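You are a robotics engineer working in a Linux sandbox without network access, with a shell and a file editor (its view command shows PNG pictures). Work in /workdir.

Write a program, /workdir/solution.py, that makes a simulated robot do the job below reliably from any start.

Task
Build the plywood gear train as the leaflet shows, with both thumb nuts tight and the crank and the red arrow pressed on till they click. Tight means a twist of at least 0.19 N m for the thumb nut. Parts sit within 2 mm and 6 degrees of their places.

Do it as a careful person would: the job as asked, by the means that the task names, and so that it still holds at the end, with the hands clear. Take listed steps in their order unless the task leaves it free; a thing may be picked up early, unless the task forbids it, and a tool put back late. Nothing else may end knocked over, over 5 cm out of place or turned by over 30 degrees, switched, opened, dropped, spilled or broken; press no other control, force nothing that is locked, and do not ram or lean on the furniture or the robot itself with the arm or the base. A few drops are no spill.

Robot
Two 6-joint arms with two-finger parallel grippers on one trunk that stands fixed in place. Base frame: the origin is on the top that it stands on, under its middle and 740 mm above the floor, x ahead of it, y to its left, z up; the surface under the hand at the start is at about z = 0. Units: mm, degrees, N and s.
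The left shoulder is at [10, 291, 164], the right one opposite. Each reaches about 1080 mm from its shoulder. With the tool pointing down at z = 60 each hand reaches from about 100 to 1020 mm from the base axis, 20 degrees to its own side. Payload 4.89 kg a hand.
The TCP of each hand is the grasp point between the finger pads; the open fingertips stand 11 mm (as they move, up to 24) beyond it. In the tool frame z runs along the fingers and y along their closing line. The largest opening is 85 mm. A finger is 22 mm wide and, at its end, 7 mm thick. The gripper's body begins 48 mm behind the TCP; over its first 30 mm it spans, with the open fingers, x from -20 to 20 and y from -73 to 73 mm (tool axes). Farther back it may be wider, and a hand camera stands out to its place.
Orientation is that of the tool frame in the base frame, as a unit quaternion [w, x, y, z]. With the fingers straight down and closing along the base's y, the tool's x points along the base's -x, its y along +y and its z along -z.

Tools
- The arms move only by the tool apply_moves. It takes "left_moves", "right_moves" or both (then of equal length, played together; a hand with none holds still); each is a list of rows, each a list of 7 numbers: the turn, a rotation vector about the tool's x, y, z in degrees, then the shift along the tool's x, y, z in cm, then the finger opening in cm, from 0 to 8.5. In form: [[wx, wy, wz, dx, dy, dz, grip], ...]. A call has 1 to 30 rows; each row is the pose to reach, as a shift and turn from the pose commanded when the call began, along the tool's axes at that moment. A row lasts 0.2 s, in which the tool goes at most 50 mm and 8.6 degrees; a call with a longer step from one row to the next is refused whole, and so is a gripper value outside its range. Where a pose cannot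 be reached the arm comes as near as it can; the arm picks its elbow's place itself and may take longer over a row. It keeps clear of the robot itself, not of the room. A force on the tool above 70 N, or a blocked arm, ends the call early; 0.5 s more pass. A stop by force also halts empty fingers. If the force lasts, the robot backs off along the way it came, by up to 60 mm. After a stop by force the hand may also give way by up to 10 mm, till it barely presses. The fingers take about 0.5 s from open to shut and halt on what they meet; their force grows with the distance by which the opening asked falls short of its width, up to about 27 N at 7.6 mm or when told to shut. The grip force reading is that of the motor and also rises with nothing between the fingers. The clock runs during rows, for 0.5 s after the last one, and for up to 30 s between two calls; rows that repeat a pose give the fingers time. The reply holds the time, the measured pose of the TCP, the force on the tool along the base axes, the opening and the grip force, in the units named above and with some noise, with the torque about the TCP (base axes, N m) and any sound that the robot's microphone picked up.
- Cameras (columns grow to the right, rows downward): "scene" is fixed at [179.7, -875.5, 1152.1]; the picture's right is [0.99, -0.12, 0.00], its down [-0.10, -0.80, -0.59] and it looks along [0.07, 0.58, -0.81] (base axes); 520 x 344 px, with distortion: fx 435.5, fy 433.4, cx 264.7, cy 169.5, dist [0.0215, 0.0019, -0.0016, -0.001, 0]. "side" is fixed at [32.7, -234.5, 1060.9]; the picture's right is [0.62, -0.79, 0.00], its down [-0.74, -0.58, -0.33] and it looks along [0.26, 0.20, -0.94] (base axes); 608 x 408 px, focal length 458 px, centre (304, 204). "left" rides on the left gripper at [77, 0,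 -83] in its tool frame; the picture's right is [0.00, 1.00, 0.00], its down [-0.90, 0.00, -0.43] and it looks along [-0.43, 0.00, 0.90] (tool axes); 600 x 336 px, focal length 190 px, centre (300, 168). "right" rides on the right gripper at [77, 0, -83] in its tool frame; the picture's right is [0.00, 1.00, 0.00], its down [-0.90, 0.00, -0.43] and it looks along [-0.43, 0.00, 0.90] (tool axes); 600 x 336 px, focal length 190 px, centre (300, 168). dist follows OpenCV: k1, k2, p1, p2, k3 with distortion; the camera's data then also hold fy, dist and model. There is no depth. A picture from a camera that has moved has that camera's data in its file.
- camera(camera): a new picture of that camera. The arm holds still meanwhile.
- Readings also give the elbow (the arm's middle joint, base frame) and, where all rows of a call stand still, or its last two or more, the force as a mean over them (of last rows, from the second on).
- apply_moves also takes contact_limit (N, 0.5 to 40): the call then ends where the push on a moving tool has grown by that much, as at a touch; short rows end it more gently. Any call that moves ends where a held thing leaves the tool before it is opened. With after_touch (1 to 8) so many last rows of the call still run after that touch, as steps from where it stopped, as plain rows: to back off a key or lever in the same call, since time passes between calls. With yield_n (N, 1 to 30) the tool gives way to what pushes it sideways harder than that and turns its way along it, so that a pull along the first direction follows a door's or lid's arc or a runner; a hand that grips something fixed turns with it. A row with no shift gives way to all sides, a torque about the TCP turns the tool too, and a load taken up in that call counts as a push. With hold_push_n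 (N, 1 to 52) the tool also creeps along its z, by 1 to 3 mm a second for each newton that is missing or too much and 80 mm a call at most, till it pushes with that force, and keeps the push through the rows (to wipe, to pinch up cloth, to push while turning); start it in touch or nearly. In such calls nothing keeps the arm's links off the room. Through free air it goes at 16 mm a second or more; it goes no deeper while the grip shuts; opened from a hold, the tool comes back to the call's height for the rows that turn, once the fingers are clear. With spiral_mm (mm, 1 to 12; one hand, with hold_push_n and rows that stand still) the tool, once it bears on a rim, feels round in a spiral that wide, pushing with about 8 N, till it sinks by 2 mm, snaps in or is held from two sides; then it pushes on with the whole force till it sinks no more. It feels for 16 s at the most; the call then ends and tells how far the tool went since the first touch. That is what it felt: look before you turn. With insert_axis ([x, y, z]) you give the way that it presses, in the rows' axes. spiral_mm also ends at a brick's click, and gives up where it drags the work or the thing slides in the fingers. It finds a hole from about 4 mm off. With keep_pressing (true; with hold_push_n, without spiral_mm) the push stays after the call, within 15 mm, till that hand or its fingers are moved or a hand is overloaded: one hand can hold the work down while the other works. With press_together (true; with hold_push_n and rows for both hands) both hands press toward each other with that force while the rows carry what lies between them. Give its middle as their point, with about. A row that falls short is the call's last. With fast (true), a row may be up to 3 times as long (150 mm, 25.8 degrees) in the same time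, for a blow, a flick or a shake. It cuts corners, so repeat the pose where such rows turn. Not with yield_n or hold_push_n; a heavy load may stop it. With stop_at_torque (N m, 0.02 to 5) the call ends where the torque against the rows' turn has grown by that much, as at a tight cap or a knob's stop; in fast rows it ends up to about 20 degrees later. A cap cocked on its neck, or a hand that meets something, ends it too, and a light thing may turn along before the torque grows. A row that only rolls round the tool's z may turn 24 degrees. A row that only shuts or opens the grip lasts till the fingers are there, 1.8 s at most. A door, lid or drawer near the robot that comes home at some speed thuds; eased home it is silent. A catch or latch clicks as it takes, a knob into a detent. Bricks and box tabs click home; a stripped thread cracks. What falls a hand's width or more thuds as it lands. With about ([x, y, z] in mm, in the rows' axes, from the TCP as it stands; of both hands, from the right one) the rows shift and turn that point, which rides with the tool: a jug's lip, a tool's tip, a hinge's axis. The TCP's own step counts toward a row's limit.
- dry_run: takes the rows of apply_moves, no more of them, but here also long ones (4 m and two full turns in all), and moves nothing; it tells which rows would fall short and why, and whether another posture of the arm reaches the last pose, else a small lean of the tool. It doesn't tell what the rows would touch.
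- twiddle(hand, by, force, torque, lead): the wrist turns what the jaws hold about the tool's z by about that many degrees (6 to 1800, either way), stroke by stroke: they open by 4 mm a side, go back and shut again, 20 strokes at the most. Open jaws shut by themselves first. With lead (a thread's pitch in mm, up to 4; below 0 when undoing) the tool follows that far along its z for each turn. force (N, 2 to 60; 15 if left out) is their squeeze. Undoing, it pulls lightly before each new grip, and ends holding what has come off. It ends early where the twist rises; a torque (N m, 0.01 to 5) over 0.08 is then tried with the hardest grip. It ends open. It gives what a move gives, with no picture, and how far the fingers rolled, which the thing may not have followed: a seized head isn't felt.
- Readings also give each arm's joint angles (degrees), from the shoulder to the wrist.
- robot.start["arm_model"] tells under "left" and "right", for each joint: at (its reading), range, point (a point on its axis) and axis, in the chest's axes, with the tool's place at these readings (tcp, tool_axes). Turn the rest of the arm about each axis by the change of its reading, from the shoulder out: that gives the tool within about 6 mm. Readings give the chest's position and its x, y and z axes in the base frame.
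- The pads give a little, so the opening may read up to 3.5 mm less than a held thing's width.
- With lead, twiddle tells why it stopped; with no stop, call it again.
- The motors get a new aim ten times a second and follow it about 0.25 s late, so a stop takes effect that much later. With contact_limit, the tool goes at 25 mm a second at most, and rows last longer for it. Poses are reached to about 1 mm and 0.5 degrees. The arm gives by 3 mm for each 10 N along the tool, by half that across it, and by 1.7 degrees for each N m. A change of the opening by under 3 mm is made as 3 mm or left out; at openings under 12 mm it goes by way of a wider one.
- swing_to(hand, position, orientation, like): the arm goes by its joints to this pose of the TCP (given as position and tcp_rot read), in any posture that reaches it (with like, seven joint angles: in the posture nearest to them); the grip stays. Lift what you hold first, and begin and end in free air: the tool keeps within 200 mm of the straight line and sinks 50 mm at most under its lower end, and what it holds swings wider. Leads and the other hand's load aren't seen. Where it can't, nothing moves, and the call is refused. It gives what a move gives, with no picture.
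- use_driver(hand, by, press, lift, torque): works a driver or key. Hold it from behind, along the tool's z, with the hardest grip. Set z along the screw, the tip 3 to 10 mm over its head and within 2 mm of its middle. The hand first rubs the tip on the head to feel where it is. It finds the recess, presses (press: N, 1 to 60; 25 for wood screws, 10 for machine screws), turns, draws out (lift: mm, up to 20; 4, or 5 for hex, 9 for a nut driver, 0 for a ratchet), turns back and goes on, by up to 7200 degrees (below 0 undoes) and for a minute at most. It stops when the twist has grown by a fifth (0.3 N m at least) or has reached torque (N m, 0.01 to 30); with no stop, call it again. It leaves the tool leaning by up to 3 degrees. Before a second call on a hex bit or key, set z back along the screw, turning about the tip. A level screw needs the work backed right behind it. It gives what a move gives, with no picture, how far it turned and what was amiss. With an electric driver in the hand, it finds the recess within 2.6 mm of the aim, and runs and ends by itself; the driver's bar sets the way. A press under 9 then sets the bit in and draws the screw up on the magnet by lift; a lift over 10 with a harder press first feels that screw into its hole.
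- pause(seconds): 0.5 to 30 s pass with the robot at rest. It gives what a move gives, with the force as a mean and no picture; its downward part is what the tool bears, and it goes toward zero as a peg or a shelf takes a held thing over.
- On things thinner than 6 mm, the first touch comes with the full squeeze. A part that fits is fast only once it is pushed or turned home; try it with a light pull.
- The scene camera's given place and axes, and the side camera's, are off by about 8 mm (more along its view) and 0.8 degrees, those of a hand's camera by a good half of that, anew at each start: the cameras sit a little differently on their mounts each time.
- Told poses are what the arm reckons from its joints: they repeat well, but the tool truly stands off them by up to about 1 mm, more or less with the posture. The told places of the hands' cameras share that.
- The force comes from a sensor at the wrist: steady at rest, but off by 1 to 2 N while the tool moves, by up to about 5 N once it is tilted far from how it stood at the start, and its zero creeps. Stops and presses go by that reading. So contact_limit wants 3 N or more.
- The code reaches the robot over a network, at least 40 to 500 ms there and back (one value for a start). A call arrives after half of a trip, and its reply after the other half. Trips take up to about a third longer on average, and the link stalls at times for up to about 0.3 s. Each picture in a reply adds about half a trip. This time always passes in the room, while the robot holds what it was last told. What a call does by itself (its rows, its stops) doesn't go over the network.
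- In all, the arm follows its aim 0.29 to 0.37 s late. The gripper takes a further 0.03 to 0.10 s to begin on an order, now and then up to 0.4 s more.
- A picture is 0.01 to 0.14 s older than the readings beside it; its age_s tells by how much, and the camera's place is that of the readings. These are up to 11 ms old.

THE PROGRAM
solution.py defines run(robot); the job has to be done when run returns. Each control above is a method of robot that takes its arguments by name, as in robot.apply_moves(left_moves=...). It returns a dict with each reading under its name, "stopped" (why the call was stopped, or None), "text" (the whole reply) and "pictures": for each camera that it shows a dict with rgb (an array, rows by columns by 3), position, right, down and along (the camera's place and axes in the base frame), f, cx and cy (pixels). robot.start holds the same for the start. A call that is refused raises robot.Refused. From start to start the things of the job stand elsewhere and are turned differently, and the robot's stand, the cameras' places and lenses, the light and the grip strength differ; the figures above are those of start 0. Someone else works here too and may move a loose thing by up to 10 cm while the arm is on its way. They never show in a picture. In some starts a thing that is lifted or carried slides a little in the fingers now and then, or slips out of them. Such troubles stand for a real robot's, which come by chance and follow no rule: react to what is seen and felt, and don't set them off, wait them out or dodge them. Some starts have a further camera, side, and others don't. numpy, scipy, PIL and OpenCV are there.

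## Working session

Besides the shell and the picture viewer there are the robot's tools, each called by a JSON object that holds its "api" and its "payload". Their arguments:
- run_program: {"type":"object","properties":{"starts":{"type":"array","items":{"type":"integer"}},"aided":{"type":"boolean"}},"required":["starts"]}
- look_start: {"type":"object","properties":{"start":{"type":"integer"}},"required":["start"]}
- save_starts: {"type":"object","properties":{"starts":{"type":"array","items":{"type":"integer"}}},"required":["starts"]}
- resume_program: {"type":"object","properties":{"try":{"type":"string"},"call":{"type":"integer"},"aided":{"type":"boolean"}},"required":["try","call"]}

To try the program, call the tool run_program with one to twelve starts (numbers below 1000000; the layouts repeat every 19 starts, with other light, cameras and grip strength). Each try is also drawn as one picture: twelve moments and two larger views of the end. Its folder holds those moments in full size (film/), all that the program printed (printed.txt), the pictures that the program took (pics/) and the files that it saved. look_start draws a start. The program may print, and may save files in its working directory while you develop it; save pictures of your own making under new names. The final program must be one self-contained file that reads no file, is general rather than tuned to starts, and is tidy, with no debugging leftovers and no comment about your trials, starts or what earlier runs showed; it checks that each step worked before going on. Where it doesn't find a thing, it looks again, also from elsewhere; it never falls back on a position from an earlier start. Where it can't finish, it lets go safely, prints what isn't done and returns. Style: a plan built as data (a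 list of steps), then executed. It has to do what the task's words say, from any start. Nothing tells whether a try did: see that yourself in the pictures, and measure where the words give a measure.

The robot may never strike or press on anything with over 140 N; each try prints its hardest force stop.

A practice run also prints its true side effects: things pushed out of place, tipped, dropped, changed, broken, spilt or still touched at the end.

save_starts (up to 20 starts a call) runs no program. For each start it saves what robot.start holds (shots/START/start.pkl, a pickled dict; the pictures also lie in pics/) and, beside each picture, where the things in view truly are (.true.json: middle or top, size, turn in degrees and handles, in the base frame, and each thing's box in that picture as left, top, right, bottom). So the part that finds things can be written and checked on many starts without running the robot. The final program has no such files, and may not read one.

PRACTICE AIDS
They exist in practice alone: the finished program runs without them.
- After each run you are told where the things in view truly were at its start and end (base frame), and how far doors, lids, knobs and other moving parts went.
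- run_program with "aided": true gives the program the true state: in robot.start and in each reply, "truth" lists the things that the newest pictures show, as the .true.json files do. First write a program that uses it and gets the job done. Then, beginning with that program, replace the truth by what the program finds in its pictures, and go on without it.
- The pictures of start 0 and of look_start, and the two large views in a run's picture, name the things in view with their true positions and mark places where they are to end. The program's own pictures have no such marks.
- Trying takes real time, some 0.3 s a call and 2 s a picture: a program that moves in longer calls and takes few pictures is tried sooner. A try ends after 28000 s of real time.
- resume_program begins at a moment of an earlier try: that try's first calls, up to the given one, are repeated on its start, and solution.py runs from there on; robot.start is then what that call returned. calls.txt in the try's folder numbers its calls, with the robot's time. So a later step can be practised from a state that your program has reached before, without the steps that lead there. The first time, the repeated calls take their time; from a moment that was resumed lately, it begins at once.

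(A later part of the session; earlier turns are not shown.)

View /workdir/v/nut353.png

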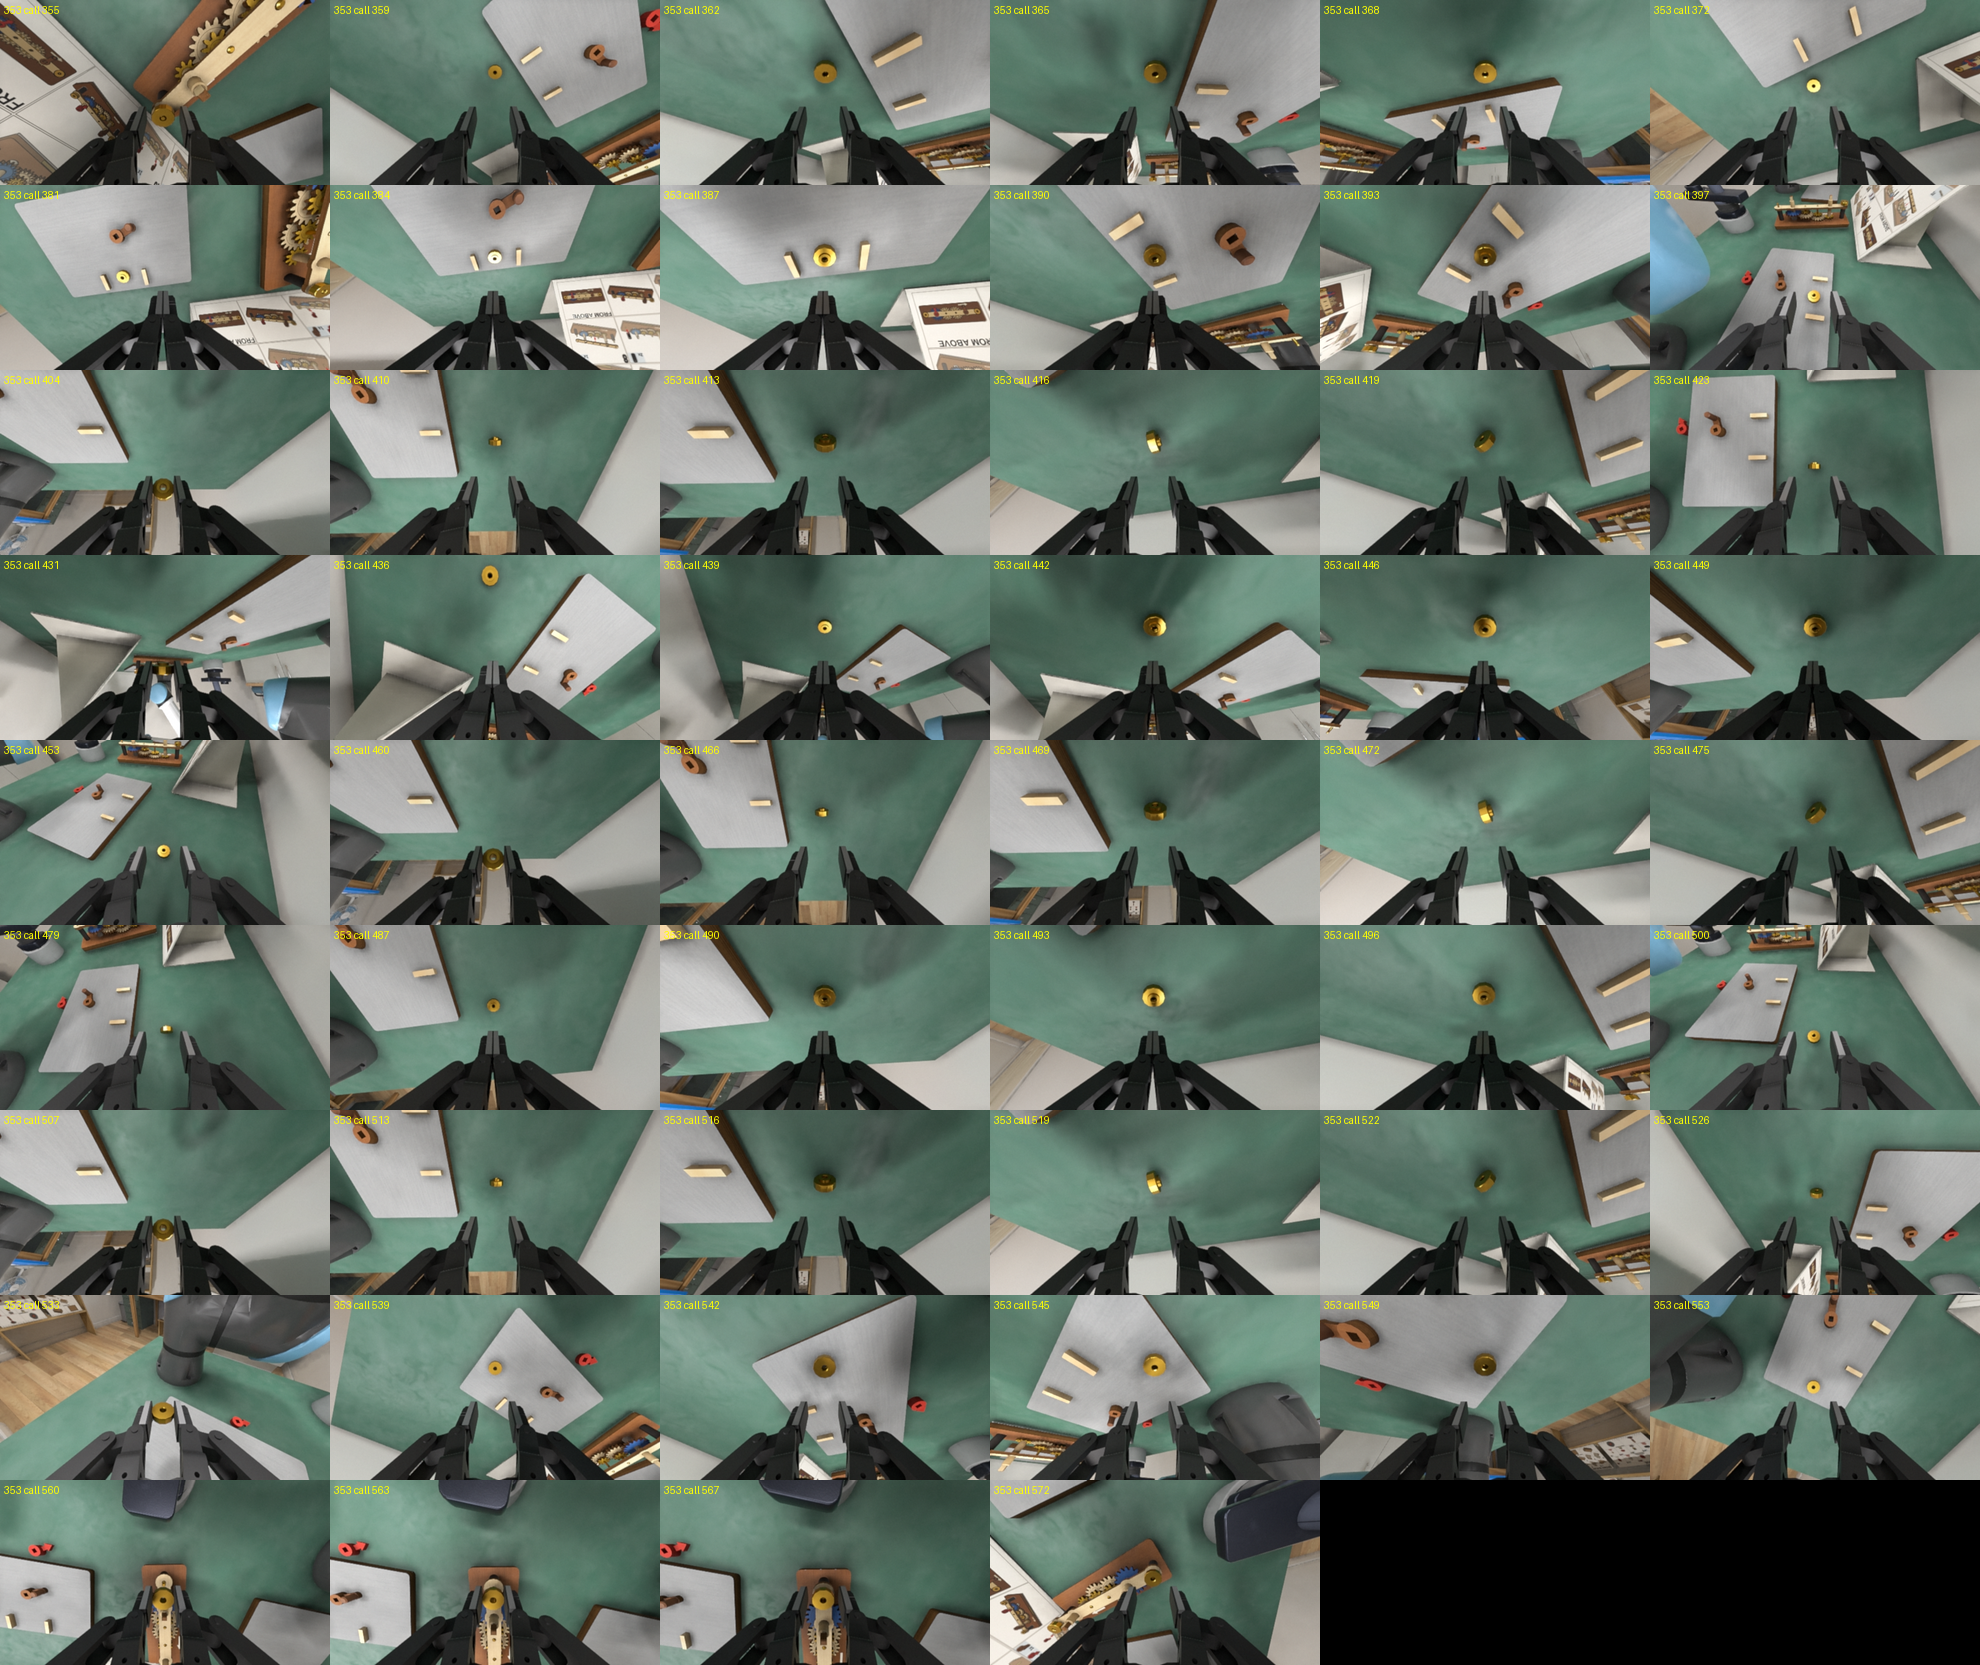

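View /workdir/v/nut360.png

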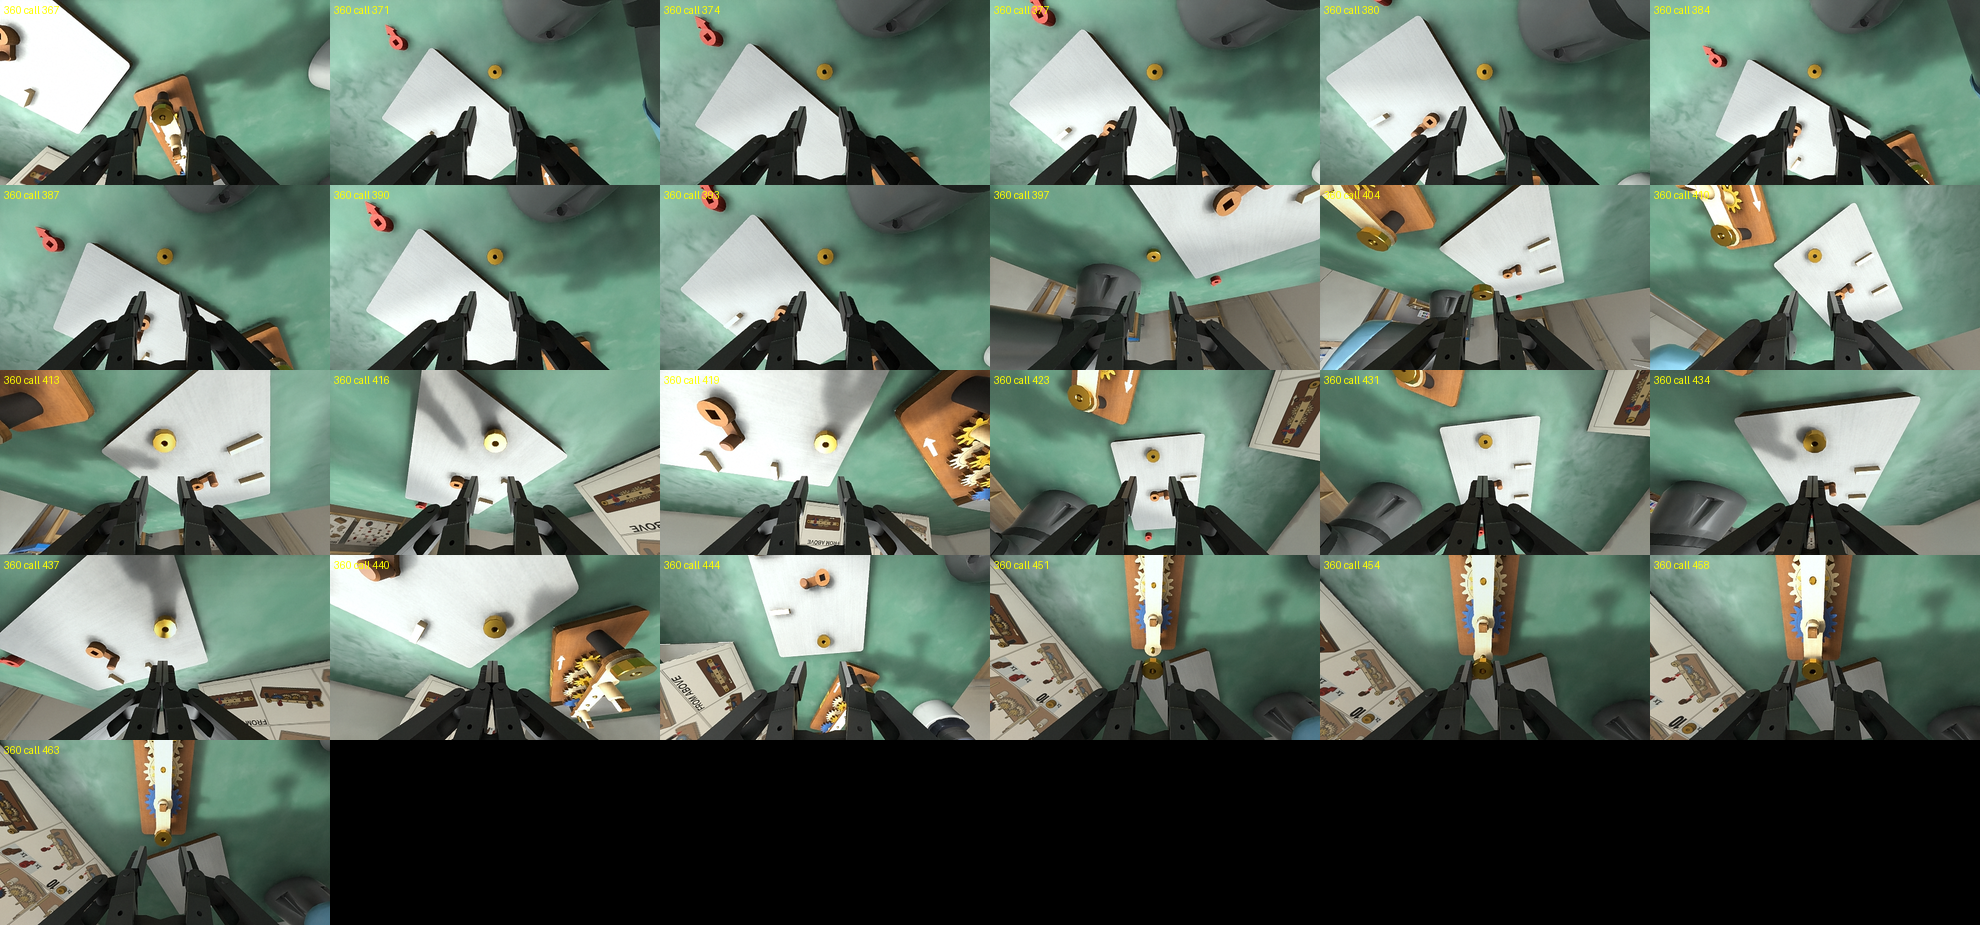

